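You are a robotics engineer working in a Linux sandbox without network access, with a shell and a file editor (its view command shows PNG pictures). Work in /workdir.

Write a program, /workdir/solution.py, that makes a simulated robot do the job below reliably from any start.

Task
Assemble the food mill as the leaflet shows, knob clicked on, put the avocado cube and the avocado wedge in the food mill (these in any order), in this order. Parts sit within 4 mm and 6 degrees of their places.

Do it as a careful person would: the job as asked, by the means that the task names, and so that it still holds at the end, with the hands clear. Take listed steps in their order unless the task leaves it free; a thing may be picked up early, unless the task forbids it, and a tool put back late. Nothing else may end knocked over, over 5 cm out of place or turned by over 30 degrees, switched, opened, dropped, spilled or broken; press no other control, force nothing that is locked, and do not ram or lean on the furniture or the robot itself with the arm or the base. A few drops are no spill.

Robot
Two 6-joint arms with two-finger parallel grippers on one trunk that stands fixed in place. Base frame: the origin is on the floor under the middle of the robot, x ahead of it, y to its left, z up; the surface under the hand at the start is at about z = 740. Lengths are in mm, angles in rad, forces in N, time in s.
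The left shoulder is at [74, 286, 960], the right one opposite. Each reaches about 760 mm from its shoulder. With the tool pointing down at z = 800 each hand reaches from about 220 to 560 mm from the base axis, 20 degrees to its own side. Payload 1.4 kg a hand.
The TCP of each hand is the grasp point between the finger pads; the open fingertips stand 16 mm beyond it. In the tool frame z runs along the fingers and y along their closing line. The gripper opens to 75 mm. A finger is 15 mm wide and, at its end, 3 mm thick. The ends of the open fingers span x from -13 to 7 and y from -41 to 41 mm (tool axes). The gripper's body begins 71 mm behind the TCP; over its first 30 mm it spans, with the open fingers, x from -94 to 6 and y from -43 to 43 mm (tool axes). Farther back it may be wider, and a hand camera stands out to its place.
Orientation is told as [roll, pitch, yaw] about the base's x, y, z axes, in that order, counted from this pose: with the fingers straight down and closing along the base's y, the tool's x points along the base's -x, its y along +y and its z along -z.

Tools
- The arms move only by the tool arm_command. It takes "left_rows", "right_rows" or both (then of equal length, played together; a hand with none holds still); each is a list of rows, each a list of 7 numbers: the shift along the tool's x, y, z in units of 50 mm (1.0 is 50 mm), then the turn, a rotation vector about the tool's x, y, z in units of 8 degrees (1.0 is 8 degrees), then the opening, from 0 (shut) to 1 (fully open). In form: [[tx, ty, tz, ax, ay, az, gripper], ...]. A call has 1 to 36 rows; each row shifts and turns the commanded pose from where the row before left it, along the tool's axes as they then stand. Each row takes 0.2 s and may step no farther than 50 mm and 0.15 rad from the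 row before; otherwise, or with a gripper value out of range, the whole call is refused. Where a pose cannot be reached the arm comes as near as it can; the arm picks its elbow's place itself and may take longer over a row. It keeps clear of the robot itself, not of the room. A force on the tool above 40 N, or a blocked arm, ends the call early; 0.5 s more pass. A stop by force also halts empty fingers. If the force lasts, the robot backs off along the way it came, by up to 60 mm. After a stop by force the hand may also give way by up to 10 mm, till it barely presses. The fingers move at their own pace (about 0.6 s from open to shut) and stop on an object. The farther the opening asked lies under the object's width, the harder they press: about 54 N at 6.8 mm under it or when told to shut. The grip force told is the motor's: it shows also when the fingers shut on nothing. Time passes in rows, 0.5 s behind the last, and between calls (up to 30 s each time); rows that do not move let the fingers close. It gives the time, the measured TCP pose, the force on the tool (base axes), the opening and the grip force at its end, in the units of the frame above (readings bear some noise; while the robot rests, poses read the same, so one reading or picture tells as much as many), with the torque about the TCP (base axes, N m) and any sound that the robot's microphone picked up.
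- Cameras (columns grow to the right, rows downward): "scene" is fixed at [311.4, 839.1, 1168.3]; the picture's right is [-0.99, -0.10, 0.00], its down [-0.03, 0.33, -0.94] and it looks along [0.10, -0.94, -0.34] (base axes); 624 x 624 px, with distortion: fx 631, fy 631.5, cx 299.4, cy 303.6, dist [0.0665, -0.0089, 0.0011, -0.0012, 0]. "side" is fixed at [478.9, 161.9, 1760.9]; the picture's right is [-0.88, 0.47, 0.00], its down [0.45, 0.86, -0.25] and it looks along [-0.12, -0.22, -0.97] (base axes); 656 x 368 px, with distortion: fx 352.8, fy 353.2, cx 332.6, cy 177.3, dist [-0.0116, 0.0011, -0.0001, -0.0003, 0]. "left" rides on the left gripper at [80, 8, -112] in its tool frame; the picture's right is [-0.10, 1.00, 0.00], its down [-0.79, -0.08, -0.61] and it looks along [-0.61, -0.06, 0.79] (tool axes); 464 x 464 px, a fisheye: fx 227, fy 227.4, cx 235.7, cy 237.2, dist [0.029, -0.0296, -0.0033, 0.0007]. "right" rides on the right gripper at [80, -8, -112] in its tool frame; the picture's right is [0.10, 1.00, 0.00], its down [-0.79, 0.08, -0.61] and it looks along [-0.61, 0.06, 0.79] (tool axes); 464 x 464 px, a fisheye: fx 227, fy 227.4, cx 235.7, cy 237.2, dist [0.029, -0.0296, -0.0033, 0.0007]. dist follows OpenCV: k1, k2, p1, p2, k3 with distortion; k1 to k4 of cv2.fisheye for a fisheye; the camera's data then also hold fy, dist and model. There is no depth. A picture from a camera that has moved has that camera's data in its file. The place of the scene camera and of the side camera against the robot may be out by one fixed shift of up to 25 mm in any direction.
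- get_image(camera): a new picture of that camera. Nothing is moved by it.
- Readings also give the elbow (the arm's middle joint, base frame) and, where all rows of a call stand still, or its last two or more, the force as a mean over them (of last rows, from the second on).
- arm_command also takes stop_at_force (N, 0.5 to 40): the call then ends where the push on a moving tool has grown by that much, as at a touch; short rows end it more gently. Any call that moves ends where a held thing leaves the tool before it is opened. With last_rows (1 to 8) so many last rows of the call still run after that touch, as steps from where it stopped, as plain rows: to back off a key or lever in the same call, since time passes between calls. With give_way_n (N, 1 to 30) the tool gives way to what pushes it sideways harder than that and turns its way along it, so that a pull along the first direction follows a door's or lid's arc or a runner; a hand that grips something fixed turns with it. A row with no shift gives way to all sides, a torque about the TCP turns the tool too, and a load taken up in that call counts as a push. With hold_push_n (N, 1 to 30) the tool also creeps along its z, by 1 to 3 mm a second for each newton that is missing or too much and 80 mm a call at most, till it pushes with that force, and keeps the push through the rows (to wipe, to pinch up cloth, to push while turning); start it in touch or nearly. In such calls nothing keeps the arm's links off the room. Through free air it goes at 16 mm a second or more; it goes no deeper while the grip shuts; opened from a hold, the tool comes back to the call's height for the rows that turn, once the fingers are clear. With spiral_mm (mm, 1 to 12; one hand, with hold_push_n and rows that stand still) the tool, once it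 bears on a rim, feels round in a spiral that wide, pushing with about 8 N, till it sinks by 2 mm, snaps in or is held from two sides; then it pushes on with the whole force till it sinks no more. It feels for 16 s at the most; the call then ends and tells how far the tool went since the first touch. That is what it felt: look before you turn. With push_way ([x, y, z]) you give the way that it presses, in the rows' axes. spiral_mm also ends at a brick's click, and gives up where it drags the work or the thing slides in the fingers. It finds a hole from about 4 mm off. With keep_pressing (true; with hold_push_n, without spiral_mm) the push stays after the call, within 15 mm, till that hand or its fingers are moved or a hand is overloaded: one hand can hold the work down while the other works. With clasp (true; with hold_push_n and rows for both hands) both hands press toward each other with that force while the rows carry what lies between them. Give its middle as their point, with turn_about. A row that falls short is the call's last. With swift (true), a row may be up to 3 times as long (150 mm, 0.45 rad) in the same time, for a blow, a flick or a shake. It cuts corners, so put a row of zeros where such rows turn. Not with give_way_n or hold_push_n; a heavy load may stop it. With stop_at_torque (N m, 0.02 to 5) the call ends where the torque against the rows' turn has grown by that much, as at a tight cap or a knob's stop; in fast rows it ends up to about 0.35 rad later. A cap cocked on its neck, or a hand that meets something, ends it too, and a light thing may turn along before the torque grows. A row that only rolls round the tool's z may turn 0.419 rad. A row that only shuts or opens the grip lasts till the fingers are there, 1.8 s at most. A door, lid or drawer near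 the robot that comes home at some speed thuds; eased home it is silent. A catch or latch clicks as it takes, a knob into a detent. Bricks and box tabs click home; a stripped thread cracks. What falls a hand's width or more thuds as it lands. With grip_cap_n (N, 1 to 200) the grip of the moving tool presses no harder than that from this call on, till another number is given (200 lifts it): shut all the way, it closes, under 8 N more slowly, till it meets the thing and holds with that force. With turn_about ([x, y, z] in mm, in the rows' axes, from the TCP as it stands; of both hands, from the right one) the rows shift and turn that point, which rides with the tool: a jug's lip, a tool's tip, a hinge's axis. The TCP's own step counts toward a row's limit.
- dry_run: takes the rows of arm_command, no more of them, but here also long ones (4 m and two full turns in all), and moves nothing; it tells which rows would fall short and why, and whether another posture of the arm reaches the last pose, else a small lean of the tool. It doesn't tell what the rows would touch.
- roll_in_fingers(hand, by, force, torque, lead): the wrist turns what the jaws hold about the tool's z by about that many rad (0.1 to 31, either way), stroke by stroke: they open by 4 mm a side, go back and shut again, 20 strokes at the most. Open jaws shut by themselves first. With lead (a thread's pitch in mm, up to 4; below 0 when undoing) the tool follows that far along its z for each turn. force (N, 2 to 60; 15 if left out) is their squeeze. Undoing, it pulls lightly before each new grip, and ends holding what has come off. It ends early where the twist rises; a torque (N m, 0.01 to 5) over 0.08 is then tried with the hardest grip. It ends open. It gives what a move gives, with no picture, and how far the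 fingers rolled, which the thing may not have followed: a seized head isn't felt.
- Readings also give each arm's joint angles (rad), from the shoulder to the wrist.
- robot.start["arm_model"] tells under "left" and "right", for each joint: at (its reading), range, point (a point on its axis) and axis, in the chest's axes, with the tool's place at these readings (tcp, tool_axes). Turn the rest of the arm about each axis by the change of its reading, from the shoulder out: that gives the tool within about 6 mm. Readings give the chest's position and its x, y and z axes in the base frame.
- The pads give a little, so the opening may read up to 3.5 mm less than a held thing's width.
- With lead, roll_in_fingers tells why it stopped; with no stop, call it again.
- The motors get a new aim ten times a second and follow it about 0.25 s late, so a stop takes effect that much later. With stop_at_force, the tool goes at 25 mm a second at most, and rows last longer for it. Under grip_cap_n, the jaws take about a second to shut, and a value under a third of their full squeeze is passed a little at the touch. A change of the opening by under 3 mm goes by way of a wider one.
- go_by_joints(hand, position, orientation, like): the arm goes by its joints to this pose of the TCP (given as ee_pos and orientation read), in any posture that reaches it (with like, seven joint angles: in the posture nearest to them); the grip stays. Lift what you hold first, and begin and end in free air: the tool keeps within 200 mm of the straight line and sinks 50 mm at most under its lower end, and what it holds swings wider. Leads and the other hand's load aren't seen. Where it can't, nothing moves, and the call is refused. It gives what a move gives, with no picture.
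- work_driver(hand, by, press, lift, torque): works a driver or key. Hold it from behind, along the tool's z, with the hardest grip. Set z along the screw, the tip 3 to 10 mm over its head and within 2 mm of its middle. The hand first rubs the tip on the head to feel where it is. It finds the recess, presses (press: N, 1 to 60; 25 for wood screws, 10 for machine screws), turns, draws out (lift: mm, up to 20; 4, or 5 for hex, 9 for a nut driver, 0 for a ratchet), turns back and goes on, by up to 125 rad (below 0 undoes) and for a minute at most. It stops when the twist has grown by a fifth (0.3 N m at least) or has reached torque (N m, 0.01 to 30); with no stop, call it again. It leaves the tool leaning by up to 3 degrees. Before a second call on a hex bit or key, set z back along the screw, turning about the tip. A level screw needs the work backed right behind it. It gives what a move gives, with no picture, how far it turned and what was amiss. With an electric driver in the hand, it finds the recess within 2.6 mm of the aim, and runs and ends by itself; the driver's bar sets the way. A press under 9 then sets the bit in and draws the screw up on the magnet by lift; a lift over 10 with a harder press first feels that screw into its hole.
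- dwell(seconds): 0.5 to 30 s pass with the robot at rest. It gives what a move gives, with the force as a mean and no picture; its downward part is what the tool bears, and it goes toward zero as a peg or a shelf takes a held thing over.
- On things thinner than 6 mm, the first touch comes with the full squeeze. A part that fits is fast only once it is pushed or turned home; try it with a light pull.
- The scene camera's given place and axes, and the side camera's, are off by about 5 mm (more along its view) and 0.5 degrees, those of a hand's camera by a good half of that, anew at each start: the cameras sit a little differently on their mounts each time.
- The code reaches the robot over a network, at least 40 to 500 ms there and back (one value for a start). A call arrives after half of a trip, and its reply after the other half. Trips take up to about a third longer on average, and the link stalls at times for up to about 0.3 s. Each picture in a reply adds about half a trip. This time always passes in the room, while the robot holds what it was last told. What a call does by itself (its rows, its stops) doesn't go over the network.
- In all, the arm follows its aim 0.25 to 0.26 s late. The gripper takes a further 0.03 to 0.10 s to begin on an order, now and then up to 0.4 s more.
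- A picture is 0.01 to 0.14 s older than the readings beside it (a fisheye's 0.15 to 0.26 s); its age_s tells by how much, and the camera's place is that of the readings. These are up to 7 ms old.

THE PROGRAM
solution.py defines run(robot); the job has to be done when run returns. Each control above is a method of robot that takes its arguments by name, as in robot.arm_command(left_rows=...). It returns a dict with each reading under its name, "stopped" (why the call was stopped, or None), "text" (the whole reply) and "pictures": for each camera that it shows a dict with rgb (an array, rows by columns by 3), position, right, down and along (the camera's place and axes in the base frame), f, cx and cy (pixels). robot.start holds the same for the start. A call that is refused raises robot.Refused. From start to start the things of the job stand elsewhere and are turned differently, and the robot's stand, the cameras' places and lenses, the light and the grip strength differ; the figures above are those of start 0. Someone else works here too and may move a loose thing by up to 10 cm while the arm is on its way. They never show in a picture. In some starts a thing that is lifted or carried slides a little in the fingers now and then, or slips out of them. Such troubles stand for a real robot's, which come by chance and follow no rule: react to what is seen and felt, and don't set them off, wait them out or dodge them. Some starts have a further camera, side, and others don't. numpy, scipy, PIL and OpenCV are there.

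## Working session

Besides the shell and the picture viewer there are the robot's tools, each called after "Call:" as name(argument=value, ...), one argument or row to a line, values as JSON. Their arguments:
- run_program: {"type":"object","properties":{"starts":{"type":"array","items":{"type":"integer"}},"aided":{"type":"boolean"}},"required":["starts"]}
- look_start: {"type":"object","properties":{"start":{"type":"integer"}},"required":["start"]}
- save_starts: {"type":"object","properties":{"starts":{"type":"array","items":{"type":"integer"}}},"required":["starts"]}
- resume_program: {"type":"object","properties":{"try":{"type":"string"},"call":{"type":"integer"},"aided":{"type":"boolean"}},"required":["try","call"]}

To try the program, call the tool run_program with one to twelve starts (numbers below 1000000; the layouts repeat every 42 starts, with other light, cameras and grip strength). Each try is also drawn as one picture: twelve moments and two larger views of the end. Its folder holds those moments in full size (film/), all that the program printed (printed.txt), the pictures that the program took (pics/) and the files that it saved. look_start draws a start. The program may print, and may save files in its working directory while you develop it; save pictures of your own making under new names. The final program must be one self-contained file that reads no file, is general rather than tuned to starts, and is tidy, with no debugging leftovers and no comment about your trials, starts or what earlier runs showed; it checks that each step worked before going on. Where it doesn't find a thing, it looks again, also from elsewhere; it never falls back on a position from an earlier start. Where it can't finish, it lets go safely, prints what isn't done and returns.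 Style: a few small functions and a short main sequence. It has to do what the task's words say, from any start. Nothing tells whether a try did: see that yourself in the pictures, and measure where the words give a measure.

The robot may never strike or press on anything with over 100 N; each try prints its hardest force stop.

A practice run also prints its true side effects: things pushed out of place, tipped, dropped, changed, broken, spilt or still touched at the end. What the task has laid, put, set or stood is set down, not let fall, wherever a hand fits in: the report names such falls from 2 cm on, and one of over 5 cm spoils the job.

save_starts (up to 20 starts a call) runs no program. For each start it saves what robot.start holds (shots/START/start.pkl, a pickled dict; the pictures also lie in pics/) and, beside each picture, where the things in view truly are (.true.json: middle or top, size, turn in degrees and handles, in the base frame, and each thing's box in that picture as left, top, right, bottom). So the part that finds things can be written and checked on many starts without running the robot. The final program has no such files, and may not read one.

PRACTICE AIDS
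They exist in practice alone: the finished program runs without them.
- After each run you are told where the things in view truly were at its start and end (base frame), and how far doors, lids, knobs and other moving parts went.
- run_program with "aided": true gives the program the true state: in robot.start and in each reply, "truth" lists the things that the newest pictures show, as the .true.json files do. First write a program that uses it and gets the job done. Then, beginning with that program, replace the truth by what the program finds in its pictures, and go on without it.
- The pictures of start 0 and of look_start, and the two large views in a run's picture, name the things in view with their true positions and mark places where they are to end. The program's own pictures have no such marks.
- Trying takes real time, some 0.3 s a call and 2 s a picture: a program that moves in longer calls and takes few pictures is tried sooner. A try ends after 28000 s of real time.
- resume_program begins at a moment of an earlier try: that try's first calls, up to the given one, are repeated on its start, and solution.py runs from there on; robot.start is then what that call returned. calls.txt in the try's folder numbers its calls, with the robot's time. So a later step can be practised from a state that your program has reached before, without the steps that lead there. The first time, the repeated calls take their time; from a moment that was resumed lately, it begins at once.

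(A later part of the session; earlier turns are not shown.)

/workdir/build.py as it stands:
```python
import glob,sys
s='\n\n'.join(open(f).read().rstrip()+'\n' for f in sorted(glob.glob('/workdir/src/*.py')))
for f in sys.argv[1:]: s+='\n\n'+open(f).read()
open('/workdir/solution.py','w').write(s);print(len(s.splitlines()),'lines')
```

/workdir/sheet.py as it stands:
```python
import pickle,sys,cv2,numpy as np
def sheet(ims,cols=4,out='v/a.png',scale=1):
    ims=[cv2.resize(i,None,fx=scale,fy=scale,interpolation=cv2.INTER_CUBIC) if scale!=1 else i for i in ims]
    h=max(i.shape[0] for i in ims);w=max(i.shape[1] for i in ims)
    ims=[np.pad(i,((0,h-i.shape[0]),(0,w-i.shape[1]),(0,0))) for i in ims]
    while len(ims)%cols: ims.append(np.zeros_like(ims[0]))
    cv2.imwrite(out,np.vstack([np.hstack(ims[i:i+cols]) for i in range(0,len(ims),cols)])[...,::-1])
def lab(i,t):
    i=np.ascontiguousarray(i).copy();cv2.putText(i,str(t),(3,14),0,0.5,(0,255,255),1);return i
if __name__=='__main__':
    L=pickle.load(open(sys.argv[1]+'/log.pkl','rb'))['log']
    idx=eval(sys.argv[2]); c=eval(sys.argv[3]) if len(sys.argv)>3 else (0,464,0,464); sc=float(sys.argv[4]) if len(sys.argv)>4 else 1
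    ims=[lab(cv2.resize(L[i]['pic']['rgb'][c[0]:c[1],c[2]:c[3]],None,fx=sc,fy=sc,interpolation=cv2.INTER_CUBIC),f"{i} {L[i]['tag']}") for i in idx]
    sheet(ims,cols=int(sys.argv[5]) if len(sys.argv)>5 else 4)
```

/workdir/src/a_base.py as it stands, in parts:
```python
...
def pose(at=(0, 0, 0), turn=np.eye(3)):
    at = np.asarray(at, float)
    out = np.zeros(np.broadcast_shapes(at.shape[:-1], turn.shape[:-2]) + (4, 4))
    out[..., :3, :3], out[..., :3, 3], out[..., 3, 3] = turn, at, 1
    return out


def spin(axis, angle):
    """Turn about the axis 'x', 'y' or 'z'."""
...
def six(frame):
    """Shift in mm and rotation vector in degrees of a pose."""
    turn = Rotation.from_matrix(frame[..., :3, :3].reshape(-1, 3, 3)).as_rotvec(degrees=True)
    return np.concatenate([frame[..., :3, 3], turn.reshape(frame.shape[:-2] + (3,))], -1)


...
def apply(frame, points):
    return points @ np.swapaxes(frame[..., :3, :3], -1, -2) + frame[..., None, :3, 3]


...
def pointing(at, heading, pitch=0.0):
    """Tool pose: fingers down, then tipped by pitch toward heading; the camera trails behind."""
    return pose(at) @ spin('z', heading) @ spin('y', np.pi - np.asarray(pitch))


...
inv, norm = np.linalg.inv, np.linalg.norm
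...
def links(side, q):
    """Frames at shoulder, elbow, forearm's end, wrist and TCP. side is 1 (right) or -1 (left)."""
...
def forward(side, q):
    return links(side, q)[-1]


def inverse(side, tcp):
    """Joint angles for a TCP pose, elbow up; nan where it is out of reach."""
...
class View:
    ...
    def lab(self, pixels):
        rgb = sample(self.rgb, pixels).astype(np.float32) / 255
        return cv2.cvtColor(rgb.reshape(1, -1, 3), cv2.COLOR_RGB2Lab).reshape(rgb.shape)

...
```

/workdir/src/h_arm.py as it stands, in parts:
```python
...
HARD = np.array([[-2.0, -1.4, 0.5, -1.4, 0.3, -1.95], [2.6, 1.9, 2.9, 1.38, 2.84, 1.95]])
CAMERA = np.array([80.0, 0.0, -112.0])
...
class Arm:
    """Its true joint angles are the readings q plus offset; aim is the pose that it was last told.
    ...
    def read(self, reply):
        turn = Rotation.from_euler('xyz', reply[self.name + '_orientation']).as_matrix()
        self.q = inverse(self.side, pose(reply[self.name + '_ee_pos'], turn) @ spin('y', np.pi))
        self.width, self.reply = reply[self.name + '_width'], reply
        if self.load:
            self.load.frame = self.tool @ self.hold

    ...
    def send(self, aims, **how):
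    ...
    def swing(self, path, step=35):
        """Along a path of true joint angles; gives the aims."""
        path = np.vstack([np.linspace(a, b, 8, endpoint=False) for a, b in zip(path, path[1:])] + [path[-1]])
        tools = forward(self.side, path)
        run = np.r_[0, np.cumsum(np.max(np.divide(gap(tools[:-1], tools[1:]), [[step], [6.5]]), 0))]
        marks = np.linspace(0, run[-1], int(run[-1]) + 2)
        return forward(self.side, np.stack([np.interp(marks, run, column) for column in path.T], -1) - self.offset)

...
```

```bash
cd /workdir; cat > p2.py <<'EOF'
from dev import *
import collections,re
P=sum([pickle.load(open(f'runs/012_start{s}/probe.pk','rb')) for s in (3,6)],[])
c=collections.Counter(re.sub(r'[-\d.]+','#',p[3]['text'])[:260] for p in P)
for k,v in c.most_common(12): print(v,k)
print([p[3] for p in P if 'body' in p[3]['text']][:3])
EOF
python3 p2.py
```

```text
1059 every row is in reach
78 right hand would fall short: row # (row #: the arm would meet the robot's body; short by # mm and # rad; no clear posture reaches the last pose from here)
74 left hand would fall short: row # (row #: the arm would meet the robot's body; short by # mm and # rad; no clear posture reaches the last pose from here)
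51 left hand would fall short: row # (row #: the arm would meet the robot's body; short by # mm and # rad; no clear posture reaches the last pose from here; it does with the tool turned by [#, #, #] rad about the base axes)
40 right hand would fall short: row # (row #: the arm would meet the robot's body; short by # mm and # rad; no clear posture reaches the last pose from here; it does with the tool turned by [#, #, #] rad about the base axes)
5 left hand would fall short: row #, # (row #: the arm would meet the robot's body; short by # mm and # rad; no clear posture reaches the last pose from here)
4 left hand would fall short: row # (row #: the arm would meet the other arm; short by # mm and # rad; no clear posture reaches the last pose from here)
3 right hand would fall short: row #, # (row #: the arm would meet the robot's body; short by # mm and # rad; no clear posture reaches the last pose from here)
2 right hand would fall short: row # (row #: the arm would meet the other arm; short by # mm and # rad; no clear posture reaches the last pose from here; it does with the tool turned by [#, #, #] rad about the base axes)
2 right hand would fall short: row # (row #: the arm would meet the robot's body; short by # mm and # rad; another posture of the arm reaches the last pose)
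1 left hand would fall short: row # (row #: the arm would meet the robot's body; short by # mm and # rad; another posture of the arm reaches the last pose)
1 right hand would fall short: row # (row #: the arm would meet the other arm; short by # mm and # rad; no clear posture reaches the last pose from here)
[{'stopped': None, 'text': "left hand would fall short: row 8 (row 8: the arm would meet the robot's body; short by 82.0 mm and 0.192 rad; no clear posture reaches the last pose from here)", 'left hand would fall short': "row 8 (row 8: the arm would meet the robot's body; short by 82.0 mm and 0.192 rad; no clear posture reaches the last pose from here)", 'truth': [{'name': 'yellow pudding basin', 'centre': [368.0, 42.0, 776.0], 'size': [144.0, 144.0, 72.0], 'yaw': 22.0, 'tilt': 0, 'foot_top_z': [740.0, 812.0]}, {'name': 'mill hopper', 'centre': [471.0, 313.0, 774.0], 'size': [228.0, 152.0, 68.0], 'yaw': 74.0, 'tilt': 0, 'foot_top_z': [740.0, 808.0]}, {'name': 'sieve disc', 'centre': [581.0, -123.0, 793.0], 'size': [89.0, 89.0, 106.0], 'yaw': -90.0, 'tilt': 0, 'foot_top_z': [740.0, 846.0]}, {'name': 'crank paddle', 'centre': [463.0, -160.0, 800.0], 'size': [100.0, 83.0, 97.0], 'yaw': -6.0, 'tilt': 2, 'foot_top_z': [750.0, 851.0]}, {'name': 'coil spring', 'centre': [332.0, -263.0, 750.0], 'size': [15.0, 15.0, 20.0], 'yaw': 116.0, 'tilt': 0, 'foot_top_z': [740.0, 760.0]}, {'name': 'lock knob', 'centre': [280.0, -212.0, 749.0], 'size': [24.0, 24.0, 18.0], 'yaw': 109.0, 'tilt': 0, 'foot_top_z': [740.0, 758.0]}, {'name': 'avocado cube', 'centre': [546.0, 36.0, 756.0], 'size': [25.0, 30.0, 24.0], 'yaw': -114.0, 'tilt': 0, 'foot_top_z': [744.0, 768.0]}, {'name': 'food mill', 'top': [461.0, 276.0, 765.0], 'size': [92.0, 92.0], 'yaw': -16.0}, {'name': 'avocado wedge', 'centre':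 [528.0, -20.0, 756.0], 'size': [25.0, 50.0, 24.0], 'yaw': -102.0, 'tilt': 0, 'foot_top_z': [744.0, 768.0]}, {'name': 'condensed milk tin', 'centre': [347.0, -375.0, 773.0], 'size': [54.0, 54.0, 66.0], 'yaw': -90.0, 'tilt': 0, 'foot_top_z': [740.0, 806.0]}, {'name': 'sprinkles jar', 'centre': [432.0, -375.0, 777.0], 'size': [44.0, 44.0, 75.0], 'yaw': -90.0, 'tilt': 0, 'foot_top_z': [740.0, 815.0]}, {'name': 'brown carton left bottom flap', 'centre': [360.0, -515.0, 748.0], 'handles': [[330.0, -539.0, 749.0]], 'moves': 'turns', 'axis': [0.0, -1.0, 0.03], 'pivot': [398.0, -515.0, 748.0], 'now': 0.0, 'shut_open': [90.0, 0.0]}, {'name': 'brown carton front bottom flap', 'centre': [356.0, -540.0, 742.0], 'handles': [[326.0, -508.0, 742.0]], 'moves': 'turns', 'axis': [0.0, 1.0, 0.0], 'pivot': [394.0, -540.0, 742.0], 'now': 0.0, 'shut_open': [90.0, 0.0]}, {'name': 'vanilla bottle', 'centre': [510.0, -383.0, 781.0], 'size': [34.0, 34.0, 82.0], 'yaw': -90.0, 'tilt': 0, 'foot_top_z': [740.0, 822.0]}, {'name': 'brown carton left wall', 'centre': [450.0, -515.0, 748.0], 'moves': 'turns', 'axis': [-1.0, 0.0, 0.0], 'pivot': [450.0, -590.0, 749.0], 'now': 2.0, 'shut_open': [90.0, 0.0]}, {'name': 'brown carton', 'centre': [450.0, -540.0, 742.0], 'size': [200.0, 111.0, 4.0], 'yaw': -90.0, 'tilt': 0, 'foot_top_z': [740.0, 743.0]}]}, {'stopped': None, 'text': "left hand would fall short: row 8 (row 8: the arm would meet the robot's body; short by 65.0 mm and 0.105 rad; no clear posture reaches the last pose from here; it does with the tool turned by [-0.14, 0.506, 0.0] rad about the base axes)", 'left hand would fall short': "row 8 (row 8: the arm would meet the robot's body; short by 65.0 mm and 0.105 rad; no clear posture reaches the last pose from here; it does with the tool turned by [-0.14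, 0.506, 0.0] rad about the base axes)", 'truth': [{'name': 'yellow pudding basin', 'centre': [368.0, 42.0, 776.0], 'size': [144.0, 144.0, 72.0], 'yaw': 22.0, 'tilt': 0, 'foot_top_z': [740.0, 812.0]}, {'name': 'mill hopper', 'centre': [471.0, 313.0, 774.0], 'size': [228.0, 152.0, 68.0], 'yaw': 74.0, 'tilt': 0, 'foot_top_z': [740.0, 808.0]}, {'name': 'sieve disc', 'centre': [581.0, -123.0, 793.0], 'size': [89.0, 89.0, 106.0], 'yaw': -90.0, 'tilt': 0, 'foot_top_z': [740.0, 846.0]}, {'name': 'crank paddle', 'centre': [463.0, -160.0, 800.0], 'size': [100.0, 83.0, 97.0], 'yaw': -6.0, 'tilt': 2, 'foot_top_z': [750.0, 851.0]}, {'name': 'coil spring', 'centre': [332.0, -263.0, 750.0], 'size': [15.0, 15.0, 20.0], 'yaw': 116.0, 'tilt': 0, 'foot_top_z': [740.0, 760.0]}, {'name': 'lock knob', 'centre': [280.0, -212.0, 749.0], 'size': [24.0, 24.0, 18.0], 'yaw': 109.0, 'tilt': 0, 'foot_top_z': [740.0, 758.0]}, {'name': 'avocado cube', 'centre': [546.0, 36.0, 756.0], 'size': [25.0, 30.0, 24.0], 'yaw': -114.0, 'tilt': 0, 'foot_top_z': [744.0, 768.0]}, {'name': 'food mill', 'top': [461.0, 276.0, 765.0], 'size': [92.0, 92.0], 'yaw': -16.0}, {'name': 'avocado wedge', 'centre': [528.0, -20.0, 756.0], 'size': [25.0, 50.0, 24.0], 'yaw': -102.0, 'tilt': 0, 'foot_top_z': [744.0, 768.0]}, {'name': 'condensed milk tin', 'centre': [347.0, -375.0, 773.0], 'size': [54.0, 54.0, 66.0], 'yaw': -90.0, 'tilt': 0, 'foot_top_z': [740.0, 806.0]}, {'name': 'sprinkles jar', 'centre': [432.0, -375.0, 777.0], 'size': [44.0, 44.0, 75.0], 'yaw': -90.0, 'tilt': 0, 'foot_top_z': [740.0, 815.0]}, {'name': 'brown carton left bottom flap', 'centre': [360.0, -515.0, 748.0], 'handles': [[330.0, -539.0, 749.0]], 'moves': 'turns', 'axis': [0.0, -1.0, 0.03], 'pivot': [398.0, -515.0, 748.0], 'now': 0.0, 'shut_open': [90.0,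 0.0]}, {'name': 'brown carton front bottom flap', 'centre': [356.0, -540.0, 742.0], 'handles': [[326.0, -508.0, 742.0]], 'moves': 'turns', 'axis': [0.0, 1.0, 0.0], 'pivot': [394.0, -540.0, 742.0], 'now': 0.0, 'shut_open': [90.0, 0.0]}, {'name': 'vanilla bottle', 'centre': [510.0, -383.0, 781.0], 'size': [34.0, 34.0, 82.0], 'yaw': -90.0, 'tilt': 0, 'foot_top_z': [740.0, 822.0]}, {'name': 'brown carton left wall', 'centre': [450.0, -515.0, 748.0], 'moves': 'turns', 'axis': [-1.0, 0.0, 0.0], 'pivot': [450.0, -590.0, 749.0], 'now': 2.0, 'shut_open': [90.0, 0.0]}, {'name': 'brown carton', 'centre': [450.0, -540.0, 742.0], 'size': [200.0, 111.0, 4.0], 'yaw': -90.0, 'tilt': 0, 'foot_top_z': [740.0, 743.0]}]}, {'stopped': None, 'text': "left hand would fall short: row 8 (row 8: the arm would meet the robot's body; short by 81.0 mm and 0.087 rad; no clear posture reaches the last pose from here; it does with the tool turned by [0.384, 0.349, 0.017] rad about the base axes)", 'left hand would fall short': "row 8 (row 8: the arm would meet the robot's body; short by 81.0 mm and 0.087 rad; no clear posture reaches the last pose from here; it does with the tool turned by [0.384, 0.349, 0.017] rad about the base axes)", 'truth': [{'name': 'yellow pudding basin', 'centre': [368.0, 42.0, 776.0], 'size': [144.0, 144.0, 72.0], 'yaw': 22.0, 'tilt': 0, 'foot_top_z': [740.0, 812.0]}, {'name': 'mill hopper', 'centre': [471.0, 313.0, 774.0], 'size': [228.0, 152.0, 68.0], 'yaw': 74.0, 'tilt': 0, 'foot_top_z': [740.0, 808.0]}, {'name': 'sieve disc', 'centre': [581.0, -123.0, 793.0], 'size': [89.0, 89.0, 106.0], 'yaw': -90.0, 'tilt': 0, 'foot_top_z': [740.0, 846.0]}, {'name': 'crank paddle', 'centre': [463.0, -160.0, 800.0], 'size': [100.0, 83.0, 97.0], 'yaw': -6.0, 'tilt': 2, 'foot_top_z': [750.0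, 851.0]}, {'name': 'coil spring', 'centre': [332.0, -263.0, 750.0], 'size': [15.0, 15.0, 20.0], 'yaw': 116.0, 'tilt': 0, 'foot_top_z': [740.0, 760.0]}, {'name': 'lock knob', 'centre': [280.0, -212.0, 749.0], 'size': [24.0, 24.0, 18.0], 'yaw': 109.0, 'tilt': 0, 'foot_top_z': [740.0, 758.0]}, {'name': 'avocado cube', 'centre': [546.0, 36.0, 756.0], 'size': [25.0, 30.0, 24.0], 'yaw': -114.0, 'tilt': 0, 'foot_top_z': [744.0, 768.0]}, {'name': 'food mill', 'top': [461.0, 276.0, 765.0], 'size': [92.0, 92.0], 'yaw': -16.0}, {'name': 'avocado wedge', 'centre': [528.0, -20.0, 756.0], 'size': [25.0, 50.0, 24.0], 'yaw': -102.0, 'tilt': 0, 'foot_top_z': [744.0, 768.0]}, {'name': 'condensed milk tin', 'centre': [347.0, -375.0, 773.0], 'size': [54.0, 54.0, 66.0], 'yaw': -90.0, 'tilt': 0, 'foot_top_z': [740.0, 806.0]}, {'name': 'sprinkles jar', 'centre': [432.0, -375.0, 777.0], 'size': [44.0, 44.0, 75.0], 'yaw': -90.0, 'tilt': 0, 'foot_top_z': [740.0, 815.0]}, {'name': 'brown carton left bottom flap', 'centre': [360.0, -515.0, 748.0], 'handles': [[330.0, -539.0, 749.0]], 'moves': 'turns', 'axis': [0.0, -1.0, 0.03], 'pivot': [398.0, -515.0, 748.0], 'now': 0.0, 'shut_open': [90.0, 0.0]}, {'name': 'brown carton front bottom flap', 'centre': [356.0, -540.0, 742.0], 'handles': [[326.0, -508.0, 742.0]], 'moves': 'turns', 'axis': [0.0, 1.0, 0.0], 'pivot': [394.0, -540.0, 742.0], 'now': 0.0, 'shut_open': [90.0, 0.0]}, {'name': 'vanilla bottle', 'centre': [510.0, -383.0, 781.0], 'size': [34.0, 34.0, 82.0], 'yaw': -90.0, 'tilt': 0, 'foot_top_z': [740.0, 822.0]}, {'name': 'brown carton left wall', 'centre': [450.0, -515.0, 748.0], 'moves': 'turns', 'axis': [-1.0, 0.0, 0.0], 'pivot': [450.0, -590.0, 749.0], 'now': 2.0, 'shut_open': [90.0, 0.0]}, {'name': 'brown carton', 'centre': [450.0, -540.0,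 742.0], 'size': [200.0, 111.0, 4.0], 'yaw': -90.0, 'tilt': 0, 'foot_top_z': [740.0, 743.0]}]}]
```

View /workdir/runs/011_start3/film.png

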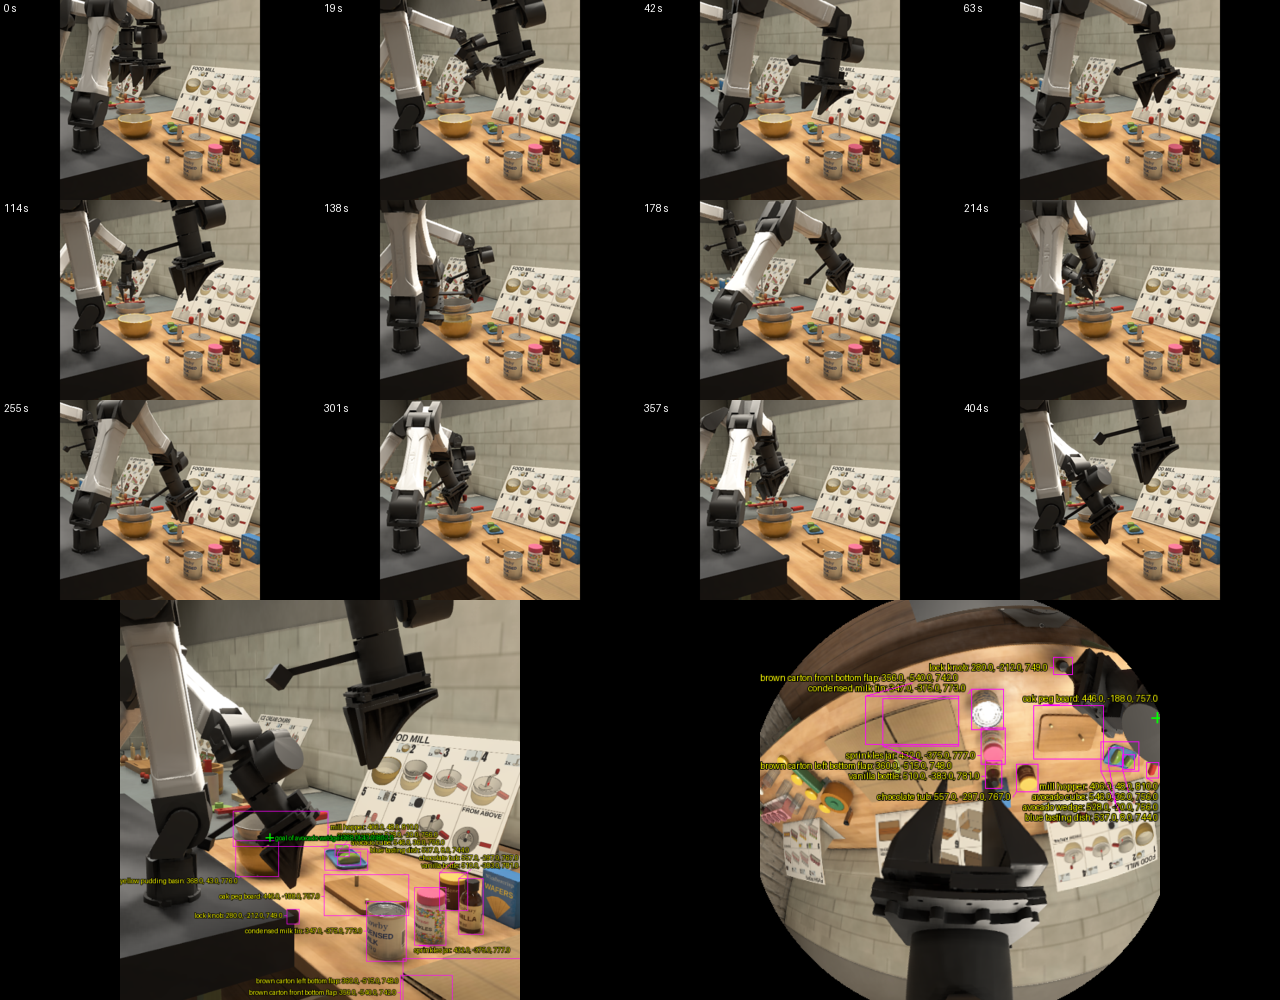

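```bash
cd /workdir; cat > p2.py <<'EOF'
from dev import *
import re
P=sum([pickle.load(open(f'runs/012_start{s}/probe.pk','rb')) for s in (3,6)],[])
P=[p for p in P if 'other arm' not in p[3]['text']]
bad=np.array(['body' in p[3]['text'] for p in P]);last=np.array(['short: row 8 ' in p[3]['text'] for p in P])
keep=~bad|last;P=[p for p,k in zip(P,keep) if k];bad=bad[keep]
L=[links(p[0],p[1]) for p in P];T=np.array([l[-1] for l in L])
pts={'cam':CAMERA,'back':[-94,0,-70],'tcp':[0,0,0],'wrist':[-44,0,-166],'mid':[-44,0,-110]}
X={k:apply(T,np.array([v],float))[:,0] for k,v in pts.items()}
X['end']=np.array([l[2][:3,3] for l in L])
import PIL.Image
ims=[]
for k,x in X.items():
    im=np.full((400,400,3),255,np.uint8)
    for g in range(0,400,50): cv2.line(im,(g,0),(g,400),(220,220,220));cv2.line(im,(0,g),(400,g),(220,220,220))
    for p,b in zip(x,bad): cv2.circle(im,(int(p[0]),int(1150-p[2])),2,(255,0,0) if b else (0,150,0),-1)
    ims.append(lab(im,k))
sheet(ims,3)
EOF
python3 p2.py
```

```text
(no output)
```

View /workdir/v/a.png

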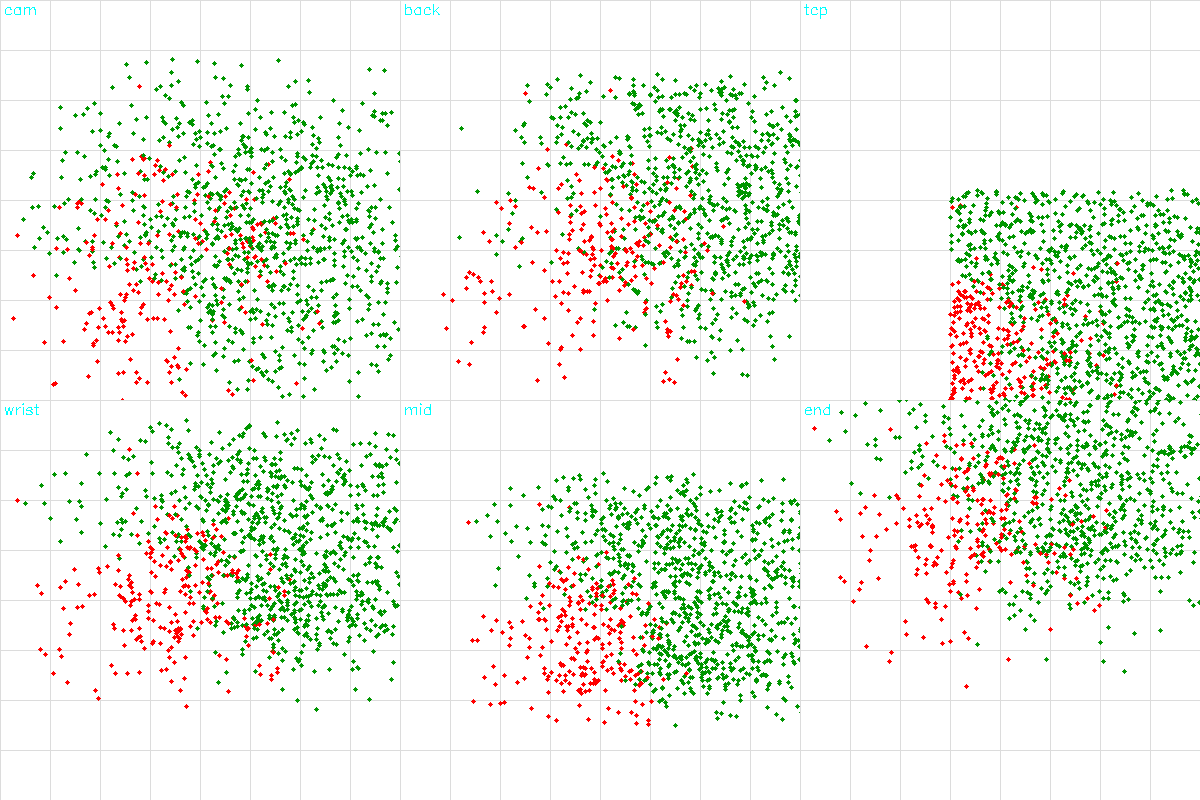

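```bash
cd /workdir; cat > p3.py <<'EOF'
exec(open('p2.py').read().split('pts=')[0])
from scipy.optimize import minimize
E=np.array([l[2][:3,3] for l in L]);S=np.array([p[0] for p in P])
def box(p,x0,z0):
    d=np.stack([p[...,0]-x0,p[...,2]-z0],-1);return norm(np.maximum(d,0),axis=-1)+np.minimum(d.max(-1),0)
def model(x,parts=False):
    s=x[2:].reshape(-1,4);c=np.vstack([s[:,:3],s[:,:3]*[1,-1,1]]);p=apply(T,c)
    d=box(p,x[0],x[1])-np.tile(s[:,3],2)
    d=np.c_[d,300+0*norm(E,axis=1)]
    return d if parts else d.min(1)
x0=np.r_[140,830,0,20,0,35,80,0,-112,45,-80,30,-70,40,-44,0,-166,55,-44,20,-110,50.]
def loss(x,k):
    d=model(x);return np.sum(np.minimum(np.logaddexp(0,np.where(bad,d,-d)/k),6))+np.sum(((x-x0)/40)**2)
x=x0
for k in (10,5,2.5,1.5):
    x=minimize(loss,x,args=(k,),method='Powell').x;d=model(x);print(k,round(loss(x,k),1),(bad&(d>0)).sum(),(~bad&(d<0)).sum())
print(x[:2],x[2:].reshape(-1,4).round(0))
w=model(x,True).argmin(1)%5;print(np.bincount(w[np.abs(d)<15]))
for i in np.nonzero(bad&(d>3))[0]: print('miss',S[i],P[i][1],T[i,:3,3].round(),round(d[i]),P[i][3]['text'][75:100])
print(np.sort(d[~bad])[:10])
EOF
python3 p3.py
```

```text
10 109.7 18 4
5 83.3 13 3
2.5 74.7 12 6
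1.5 73.6 12 5
[146.43 845.14] [[  -5.   45.   -3.   30.]
 [  83.    0. -122.   29.]
 [ -86.   29.  -80.   43.]
 [ -43.   -0. -166.   56.]
 [ -44.   20. -110.   50.]]
[96 37 13  1]
miss -1 [ 1.02 -0.36  2.55  0.68  1.91  0.44] [191. 160. 876.] 7 dy; short by 9.0 mm and 0
miss -1 [ 0.66 -1.07  2.75  0.53  1.48 -0.15] [216. 167. 942.] 74 dy; short by 73.0 mm and 
miss -1 [-0.59 -0.67  2.72  0.58  1.24 -0.29] [234. 366. 882.] 59 dy; short by 55.0 mm and 
miss 1 [ 0.15 -0.91  2.51  1.37  1.73 -1.44] [ 160. -354.  944.] 62 ody; short by 36.0 mm and
miss -1 [ 0.67 -0.68  2.77  0.43  1.27 -0.18] [188. 145. 878.] 14 dy; short by 57.0 mm and 
miss -1 [-0.31 -0.62  2.81  0.5   1.62 -0.26] [212. 369. 846.] 35 dy; short by 65.0 mm and 
miss 1 [1.35 1.21 0.57 1.02 1.93 0.4 ] [224. 237. 824.] 15 ody; short by 8.0 mm and 
miss 1 [-0.12 -0.41  2.67  0.66  1.7   0.04] [ 209. -338.  850.] 29 ody; short by 83.0 mm and
miss 1 [1.7  0.35 1.81 1.23 2.72 1.79] [152.  28. 943.] 41 ody; short by 6.0 mm and 
[-4.15 -0.97 -0.64 -0.49 -0.12  0.04  0.83  0.86  1.    1.07]
```

```bash
cd /workdir; python3 tab.py | cut -c1-200; cat tab.py | head -20
```

```text
0 basi 426 0 776 y-91 | hopp 434 218 774 y78 | disc 549 -183 793 y20 | padd 407 -229 773 y118 T50| boar 400 -172 757 y-90 | spri 194 -115 750 y-92 | knob 312 49 749 y48 | cube 266 -282 756 y87 | wedg 
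1 basi 353 -87 776 y166 | hopp 358 172 774 y154 | disc 545 -276 793 y84 | padd 318 -388 767 y33 T57| boar 400 -272 757 y-90 | spri 547 -140 750 y15 | knob 378 -408 749 y-177 | cube 263 -239 756 y-109 
2 basi 491 20 776 y-92 | hopp 432 249 774 y108 | disc 580 -140 793 y-90 | padd 461 -186 800 y5 T2| boar 453 -214 757 y-85 | spri 267 -219 754 y11 | knob 257 -138 749 y74 | cube 325 -273 756 y120 | wed
3 basi 368 42 776 y22 | hopp 471 313 774 y74 | disc 581 -123 793 y-90 | padd 463 -160 800 y-6 T2| boar 449 -186 757 y-96 | spri 332 -263 750 y116 | knob 280 -212 749 y109 | cube 546 36 756 y-114 | wed
4 basi 556 130 776 y-179 | hopp 496 347 774 y97 | disc 583 -14 793 y-82 | padd 343 -10 767 y33 T57| boar 461 -58 757 y-95 | spri 492 -166 750 y-147 | knob 470 14 761 y36 | cube 361 131 756 y-172 | wed
5 basi 378 117 776 y-103 | hopp 390 335 774 y-91 | disc 544 -16 793 y-89 | padd 415 -53 800 y5 T2| boar 407 -82 757 y-85 | spri 533 114 750 y29 | knob 279 -192 752 y-165 T85| cube 240 -136 756 y-10 | 
6 basi 370 111 776 y-96 | hopp 413 355 774 y86 | disc 469 -81 793 y-95 | padd 310 -68 800 y-1 T2| boar 299 -96 757 y-91 | spri 370 -207 750 y0 | knob 207 -53 749 y156 | cube 213 95 756 y-84 | wedg 226
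7 basi 528 102 776 y-73 | hopp 555 346 774 y78 | disc 638 -69 793 y-77 | padd 510 -94 800 y0 T2| boar 500 -122 757 y-90 | spri 557 -259 750 y-33 | knob 659 97 749 y-96 | cube 334 -165 756 y35 | wedg 3
8 basi 436 -28 776 y88 | hopp 397 163 774 y172 | disc 529 -187 793 y15 | padd 275 -95 767 y-55 T57| boar 386 -237 757 y-82 | spri 254 -304 750 y-79 | knob 310 -243 752 y-112 T143| cube 259 -222 756 y9
9 basi 445 29 776 y16 | hopp 452 248 774 y-164 | disc 586 -154 793 y-98 | padd 497 -181 773 y51 T65| boar 450 -172 757 y-90 | spri 301 3 750 y105 | knob 624 38 749 y31 | cube 320 -206 756 y97 | wedg 3
10 basi 502 122 776 y-94 | hopp 446 348 774 y-34 | disc 570 -43 793 y-82 | padd 348 79 767 y-64 T57| boar 450 -72 757 y-90 | spri 330 -147 750 y159 | knob 611 -146 749 y60 | cube 287 -50 756 y8 | wedg
11 basi 428 -62 776 y-51 | hopp 446 188 774 y101 | disc 535 -244 793 y-85 | padd 412 -234 800 y-5 T2| boar 400 -260 757 y-95 | spri 193 -208 750 y39 | knob 433 -394 749 y-149 | cube 281 -216 756 y-98 
12 basi 457 65 776 y-90 | hopp 434 298 774 y-125 | disc 582 -113 793 y-84 | padd 349 -161 767 y-88 T57| boar 453 -165 757 y-92 | spri 286 -10 750 y35 | knob 353 -283 749 y50 | cube 274 -73 756 y-93 | 
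13 basi 524 -95 776 y-89 | hopp 443 131 774 y78 | disc 627 -296 793 y-88 | padd 494 -278 800 y-6 T2| boar 481 -305 757 y-96 | spri 406 -30 750 y-127 | knob 632 -128 749 y-61 | cube 357 -197 756 y102 |
14 basi 468 -19 776 y-89 | hopp 387 201 774 y-85 | disc 325 -262 793 y-20 | padd 556 -152 767 y131 T57| boar 450 -222 757 y-90 | spri 560 -302 750 y170 | knob 380 -169 749 y0 | cube 345 -120 756 y172 
15 basi 479 5 776 y170 | hopp 386 240 774 y64 | disc 511 -142 793 y-90 | padd 400 -231 773 y116 T50| oak p ?? | spri 315 -137 750 y47 | knob 532 -235 749 y-3 | cube 245 -119 756 y86 | wedg 243 -61 756
16 basi 418 121 776 y-4 | hopp 331 345 774 y77 | disc 482 -86 793 y-89 | padd 299 152 767 y84 T57| boar 367 -129 757 y-89 | spri 386 -238 750 y-164 | knob 396 -140 761 y-85 | cube 251 -147 756 y164 | 
17 basi 465 -82 776 y-153 | hopp 379 170 774 y64 | disc 540 -243 793 y-84 | padd 319 -294 771 y-83 T71| boar 402 -296 757 y-95 | spri 294 -405 750 y-5 | knob 540 -327 749 y129 | cube 269 -104 756 y-59
18 basi 440 104 776 y-93 | hopp 346 348 774 y35 | disc 523 -33 793 y-90 | padd 405 -44 800 y-4 T2| boar 393 -71 757 y-94 | spri 251 -138 750 y-80 | knob 394 -195 749 y38 | cube 274 77 756 y-122 | wedg
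19 basi 357 73 776 y88 | hopp 550 237 774 y95 | disc 590 -42 793 y-83 | padd 459 -75 800 y-12 T2| boar 443 -100 757 y-102 | spri 245 -58 750 y-28 | knob 483 87 749 y-170 | cube 314 -129 756 y78 | wedg
20 basi 441 -81 776 y150 | hopp 462 175 774 y61 | disc 590 -259 793 y-97 | padd 460 -244 800 y0 T2| boar 450 -272 757 y-90 | spri 582 -130 750 y49 | knob 420 -369 749 y-46 | cube 331 -331 756 y-108 | 
21 basi 497 -39 776 y-83 | hopp 406 194 774 y55 | disc 607 -199 793 y-111 | padd 461 -228 800 y0 T2| boar 451 -256 757 y-90 | spri 363 -85 750 y-110 | knob 317 -328 749 y-103 | cube 330 -165 756 y115 
22 basi 510 -53 776 y-87 | hopp 458 142 774 y-176 | disc 630 -190 793 y-90 | padd 498 -218 800 y15 T2| boar 496 -248 757 y-75 | spri 392 -125 750 y122 | knob 335 -60 749 y14 | cube 373 -203 756 y-105 
23 basi 393 -75 776 y-174 | hopp 454 169 774 y112 | disc 636 -215 793 y-104 | padd 588 -50 767 y30 T57| boar 500 -272 757 y-90 | spri 684 -78 747 y47 T90| knob 656 -124 749 y-93 | cube 381 -263 756 y-
24 basi 465 60 776 y-90 | hopp 403 234 774 y-177 | disc 594 -114 793 y-88 | padd 329 97 767 y88 T57| boar 465 -116 757 y-88 | spri 563 39 750 y-113 | knob 464 -107 761 y-43 | cube 330 -175 756 y64 | w
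25 basi 435 90 776 y26 | hopp 438 328 774 y91 | disc 215 57 793 y71 | padd 317 -185 773 y119 T50| boar 350 -122 757 y-90 | spri 296 81 750 y118 | knob 391 -239 749 y-43 | cube 186 -122 756 y22 | wedg 
26 basi 503 19 776 y-91 | hopp 436 208 774 y-178 | disc 607 -128 793 y-77 | padd 442 -173 800 y15 T2| boar 439 -202 757 y-75 | spri 476 -315 750 y-104 | knob 321 -130 749 y55 | cube 352 -23 756 y75 | 
27 basi 544 -27 776 y-81 | hopp 391 190 774 y95 | disc 634 -220 793 y-87 | padd 316 -230 767 y132 T57| boar 487 -235 757 y-94 | spri 403 -18 750 y60 | knob 396 -279 749 y-27 T180| cube 340 -146 756 y5
28 basi 577 -11 776 y-96 | hopp 470 181 774 y-2 | disc 407 9 793 y153 | padd 432 -326 767 y-163 T57| boar 500 -222 757 y-90 | spri 569 -270 750 y126 | knob 609 -256 749 y11 | cube 370 -218 756 y-117 |
29 basi 359 77 776 y-104 | hopp 380 332 774 y-119 | disc 497 -116 793 y-75 | padd 363 -104 800 y5 T2| boar 355 -133 757 y-85 | spri 228 -221 750 y-160 | knob 237 -15 749 y-16 | cube 217 -94 756 y-97 |
30 basi 520 11 776 y-6 | hopp 410 320 774 y73 | disc 580 -150 793 y-79 | padd 315 14 767 y-114 T57| boar 450 -172 757 y-90 | spri 248 -242 750 y-155 | knob 344 -294 749 y-166 | cube 329 -71 756 y71 | 
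31 basi 319 31 776 y-1 | hopp 396 210 774 y7 | disc 580 -141 793 y-91 | padd 319 -255 767 y3 T57| boar 453 -209 757 y-98 | spri 462 -206 762 y160 | knob 440 -61 749 y155 | cube 553 42 756 y-157 | wedg
32 basi 358 19 776 y106 | hopp 478 269 774 y97 | disc 568 -16 793 y-87 | padd 532 -138 800 y0 T2| boar 522 -166 757 y-90 | spri 482 25 750 y43 | knob 481 -295 749 y82 | cube 372 -176 756 y-120 | wedg 
33 basi 386 -99 776 y171 | hopp 354 143 774 y-130 | disc 532 -210 793 y-94 | padd 408 -288 800 y-16 T2| boar 390 -312 757 y-106 | spri 384 -375 762 y-90 | knob 263 -115 749 y-2 | cube 270 -285 756 y-9
34 basi 415 -40 776 y-90 | hopp 369 173 774 y-169 | disc 530 -218 793 y-89 | padd 368 -144 771 y-144 T71| boar 400 -222 757 y-90 | spri 311 -26 750 y80 | knob 518 -24 749 y-38 | cube 255 -122 756 y-67
35 basi 495 -67 776 y-95 | hopp 443 151 774 y97 | disc 643 -175 793 y-99 | padd 473 -214 800 y-7 T2| boar 459 -241 757 y-97 | spri 529 -374 750 y10 | knob 678 -45 749 y-163 | cube 344 -284 756 y-104 |
36 basi 354 123 776 y17 | hopp 380 331 774 y-170 | disc 530 -90 793 y-90 | padd 333 -113 771 y-74 T71| boar 415 -120 757 y-87 | spri 501 -201 750 y-89 | knob 533 -165 749 y139 | cube 274 -108 756 y102
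37 basi 370 -73 776 y-86 | hopp 328 148 774 y99 | disc 540 -292 793 y-92 | padd 446 -247 773 y69 T65| boar 395 -269 757 y-93 | spri 553 -113 750 y164 | knob 516 -117 749 y-167 | cube 241 -264 756 y-94
38 basi 520 -89 776 y-103 | hopp 453 147 774 y-136 | disc 634 -275 793 y-78 | padd 341 -181 767 y-78 T57| boar 500 -272 757 y-90 | spri 674 -174 750 y16 | knob 407 -229 749 y-89 | cube 382 -338 756 y-
39 basi 423 31 776 y-169 | hopp 331 226 774 y171 | disc 488 -143 793 y-98 | padd 252 -243 767 y79 T57| boar 350 -172 757 y-90 | spri 467 -222 750 y-95 | knob 304 -25 749 y-125 | cube 226 65 756 y-109 
40 basi 415 -90 776 y-90 | hopp 409 80 774 y-180 | disc 539 -288 793 y-168 | padd 374 -263 800 y-2 T2| boar 363 -291 757 y-92 | spri 309 -66 750 y-158 | knob 522 -87 749 y134 | cube 281 -128 756 y110 
41 basi 491 -19 776 y-90 | hopp 396 234 774 y-127 | disc 587 -159 793 y-97 | padd 454 -184 800 y1 T2| boar 444 -212 757 y-89 | spri 497 -357 750 y-21 | knob 298 -114 749 y95 | cube 332 -285 756 y81 | 
42 basi 426 0 776 y-91 | hopp 434 219 774 y78 | disc 549 -182 793 y20 | padd 407 -229 773 y118 T50| boar 400 -172 757 y-90 | spri 194 -115 750 y-92 | knob 312 49 749 y48 | cube 266 -282 756 y87 | wedg
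43 basi 353 -87 776 y166 | hopp 358 172 774 y154 | disc 545 -276 793 y84 | padd 318 -388 767 y33 T57| boar 400 -272 757 y-90 | spri 547 -140 750 y15 | knob 378 -408 749 y-177 | cube 263 -239 756 y-109
44 basi 491 20 776 y-92 | hopp 432 249 774 y108 | disc 580 -140 793 y-90 | padd 461 -186 800 y5 T2| boar 453 -214 757 y-85 | spri 266 -219 754 y11 | knob 257 -138 749 y74 | cube 325 -273 756 y120 | we
45 basi 368 42 776 y22 | hopp 471 313 774 y74 | disc 582 -123 793 y-89 | padd 463 -159 800 y-6 T2| boar 449 -186 757 y-96 | spri 332 -263 750 y116 | knob 280 -212 749 y109 | cube 546 36 756 y-114 | we
84 basi 426 0 776 y-91 | hopp 434 218 774 y78 | disc 549 -183 793 y20 | padd 407 -229 773 y118 T50| boar 400 -172 757 y-90 | spri 194 -115 750 y-92 | knob 312 49 749 y48 | cube 266 -282 756 y87 | wedg
85 basi 353 -87 776 y166 | hopp 358 172 774 y154 | disc 545 -276 793 y84 | padd 318 -388 767 y33 T57| boar 400 -272 757 y-90 | spri 547 -140 750 y15 | knob 378 -408 749 y-177 | cube 263 -239 756 y-109
import json,glob,pickle,sys,os
def truth(s):
    T={}
    for f in glob.glob(f'shots/{s}/pics/*.true.json'):
        for t in json.load(open(f))['things']: T.setdefault(t['name'],t)
    return T
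if __name__=='__main__':
  names=['yellow pudding basin','mill hopper','sieve disc','crank paddle','oak peg board','coil spring','lock knob','avocado cube','avocado wedge']
  for s in list(range(46))+[84,85]:
    if not os.path.exists(f'shots/{s}'): continue
    T=truth(s)
    print(s,end=' ')
    for n in names:
        t=T.get(n)
        if not t: print(n[:5],'??',end=' | ');continue
        print(n.split()[-1][:4],*[int(v) for v in t['centre']],f"y{int(t['yaw'])}",f"T{t['tilt']}" if t['tilt'] else '',end='| ')
    print()
```

```bash
cd /workdir; cat > p1.py <<'EOF'
import pickle
def run(robot):
    arms = [Arm(robot, 'left'), Arm(robot, 'right')]
    for a in arms[::-1]:
        t = pointing([290, -400 * a.side, 1000], -0.3 * a.side, 0.25)
        a.opening = 35
        a.send(np.vstack([a.swing(np.array([a.q, inverse(a.side, t)]))[1:]]))
    rng = np.random.default_rng(int(robot.start['left_ee_pos'][0] * 10)); out = []
    for a in arms:
        n = 0
        while n < 300:
            y, z, h, p, r = rng.uniform([-380, 750, -3.1, -0.7, -0.05], [380, 860, 3.1, 1.0, 0.05])
            t = pointing([320, y, z], h, p) @ spin('x', r); q = inverse(a.side, t); ts = pose(np.outer([-40, -80, -120, -160, -200], [1, 0, 0])) @ t; qs = inverse(a.side, ts[:3])
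            if not ((q > HARD[0]).all() and (q < HARD[1]).all() and (qs > HARD[0]).all() and (qs < HARD[1]).all()): continue
            if y * a.side > 200: continue
            path = forward(a.side, np.linspace(a.q, q, 9)); path[1:-1] = forward(a.side, np.linspace(a.q, q, 9)[1:-1] + np.array([0, -0.3, -0.3, 0, 0, 0]) * np.sin(np.linspace(0, np.pi, 9))[1:-1, None])
            path = np.vstack([path, ts])
            steps = six(inv(np.array([a.aim, *path[1:-1]])) @ path[1:]) / [50, 50, 50, 8, 8, 8]; op = rng.choice([0.1, 0.47, 1.0])
            try: rep = robot.dry_run(**{a.name + '_rows': [[*s, op] for s in steps.tolist()]})['text']
            except robot.Refused as e: rep = 'REFUSED ' + str(e)
            out.append((a.side, op, path, rep)); n += 1
    pickle.dump(out, open('probe.pk', 'wb'))
EOF
python3 build.py p1.py
```

```text
1191 lines
```

Call:
run_program(
  starts=[0],
  aided=true,
)

```text
start 0: the program ran to its end; ended at 98 s after 602 calls; force stops 0; side effects: none; picture: runs/013_start0/film.png
truly, at the start (base frame, mm): yellow pudding basin middle [426.0, 0.0, 776.0], turned -91.0 degrees; mill hopper middle [434.0, 218.0, 774.0], turned 78.0 degrees; sieve disc middle [549.0, -183.0, 793.0], turned 20.0 degrees; crank paddle middle [407.0, -229.0, 773.0], turned 118.0 degrees; coil spring middle [194.0, -115.0, 750.0], turned -92.0 degrees; lock knob middle [312.0, 49.0, 749.0], turned 48.0 degrees; avocado cube middle [266.0, -282.0, 756.0], turned 87.0 degrees; food mill top [426.0, 181.0, 765.0], turned -12.0 degrees; avocado wedge middle [264.0, -224.0, 756.0], turned 99.0 degrees; blue tasting dish middle [265.0, -253.0, 744.0], turned 93.0 degrees; oak peg board middle [400.0, -172.0, 757.0], turned -90.0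 degrees; condensed milk tin middle [297.0, -375.0, 773.0], turned -90.0 degrees; sprinkles jar middle [382.0, -375.0, 777.0], turned -90.0 degrees; chocolate tub middle [507.0, -297.0, 767.0], turned -90.0 degrees; vanilla bottle middle [460.0, -383.0, 781.0], turned -90.0 degrees; wafer box middle [540.0, -383.0, 780.0], turned -90.0 degrees
truly, at the end (base frame, mm): yellow pudding basin middle [426.0, 0.0, 776.0], turned -91.0 degrees; mill hopper middle [434.0, 218.0, 774.0], turned 78.0 degrees; sieve disc middle [549.0, -183.0, 793.0], turned 20.0 degrees; crank paddle middle [407.0, -229.0, 773.0], turned 118.0 degrees; coil spring middle [194.0, -115.0, 750.0], turned -92.0 degrees; lock knob middle [312.0, 49.0, 749.0], turned 48.0 degrees; avocado cube middle [266.0, -282.0, 756.0], turned 87.0 degrees; food mill top [426.0, 181.0, 765.0], turned -12.0 degrees; avocado wedge middle [264.0, -224.0, 756.0], turned 99.0 degrees; condensed milk tin middle [297.0, -375.0, 773.0], turned -90.0 degrees; sprinkles jar middle [382.0, -375.0, 777.0], turned -90.0 degrees; brown carton left bottom flap middle [310.0, -515.0, 748.0], turned to 0.0 degrees (shut 90.0, open 0.0); vanilla bottle middle [460.0, -383.0, 781.0], turned -90.0 degrees; brown carton front bottom flap middle [306.0, -540.0, 742.0], turned to 0.0 degrees (shut 90.0, open 0.0); blue tasting dish middle [265.0, -253.0, 744.0], turned 93.0 degrees; brown carton left wall middle [400.0, -515.0, 748.0], turned to 2.0 degrees (shut 90.0, open 0.0)
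truly, parts that move: brown carton left bottom flap turns from 90 (shut) to 0 (open) degrees: 0 at the start, 0 to 0 on the way, 0 at the end; brown carton front bottom flap turns from 90 (shut) to 0 (open) degrees: 0 at the start, 0 to 0 on the way, 0 at the end; brown carton left wall turns from 90 (shut) to 0 (open) degrees: 2 at the start, 2 to 2 on the way, 2 at the end
```

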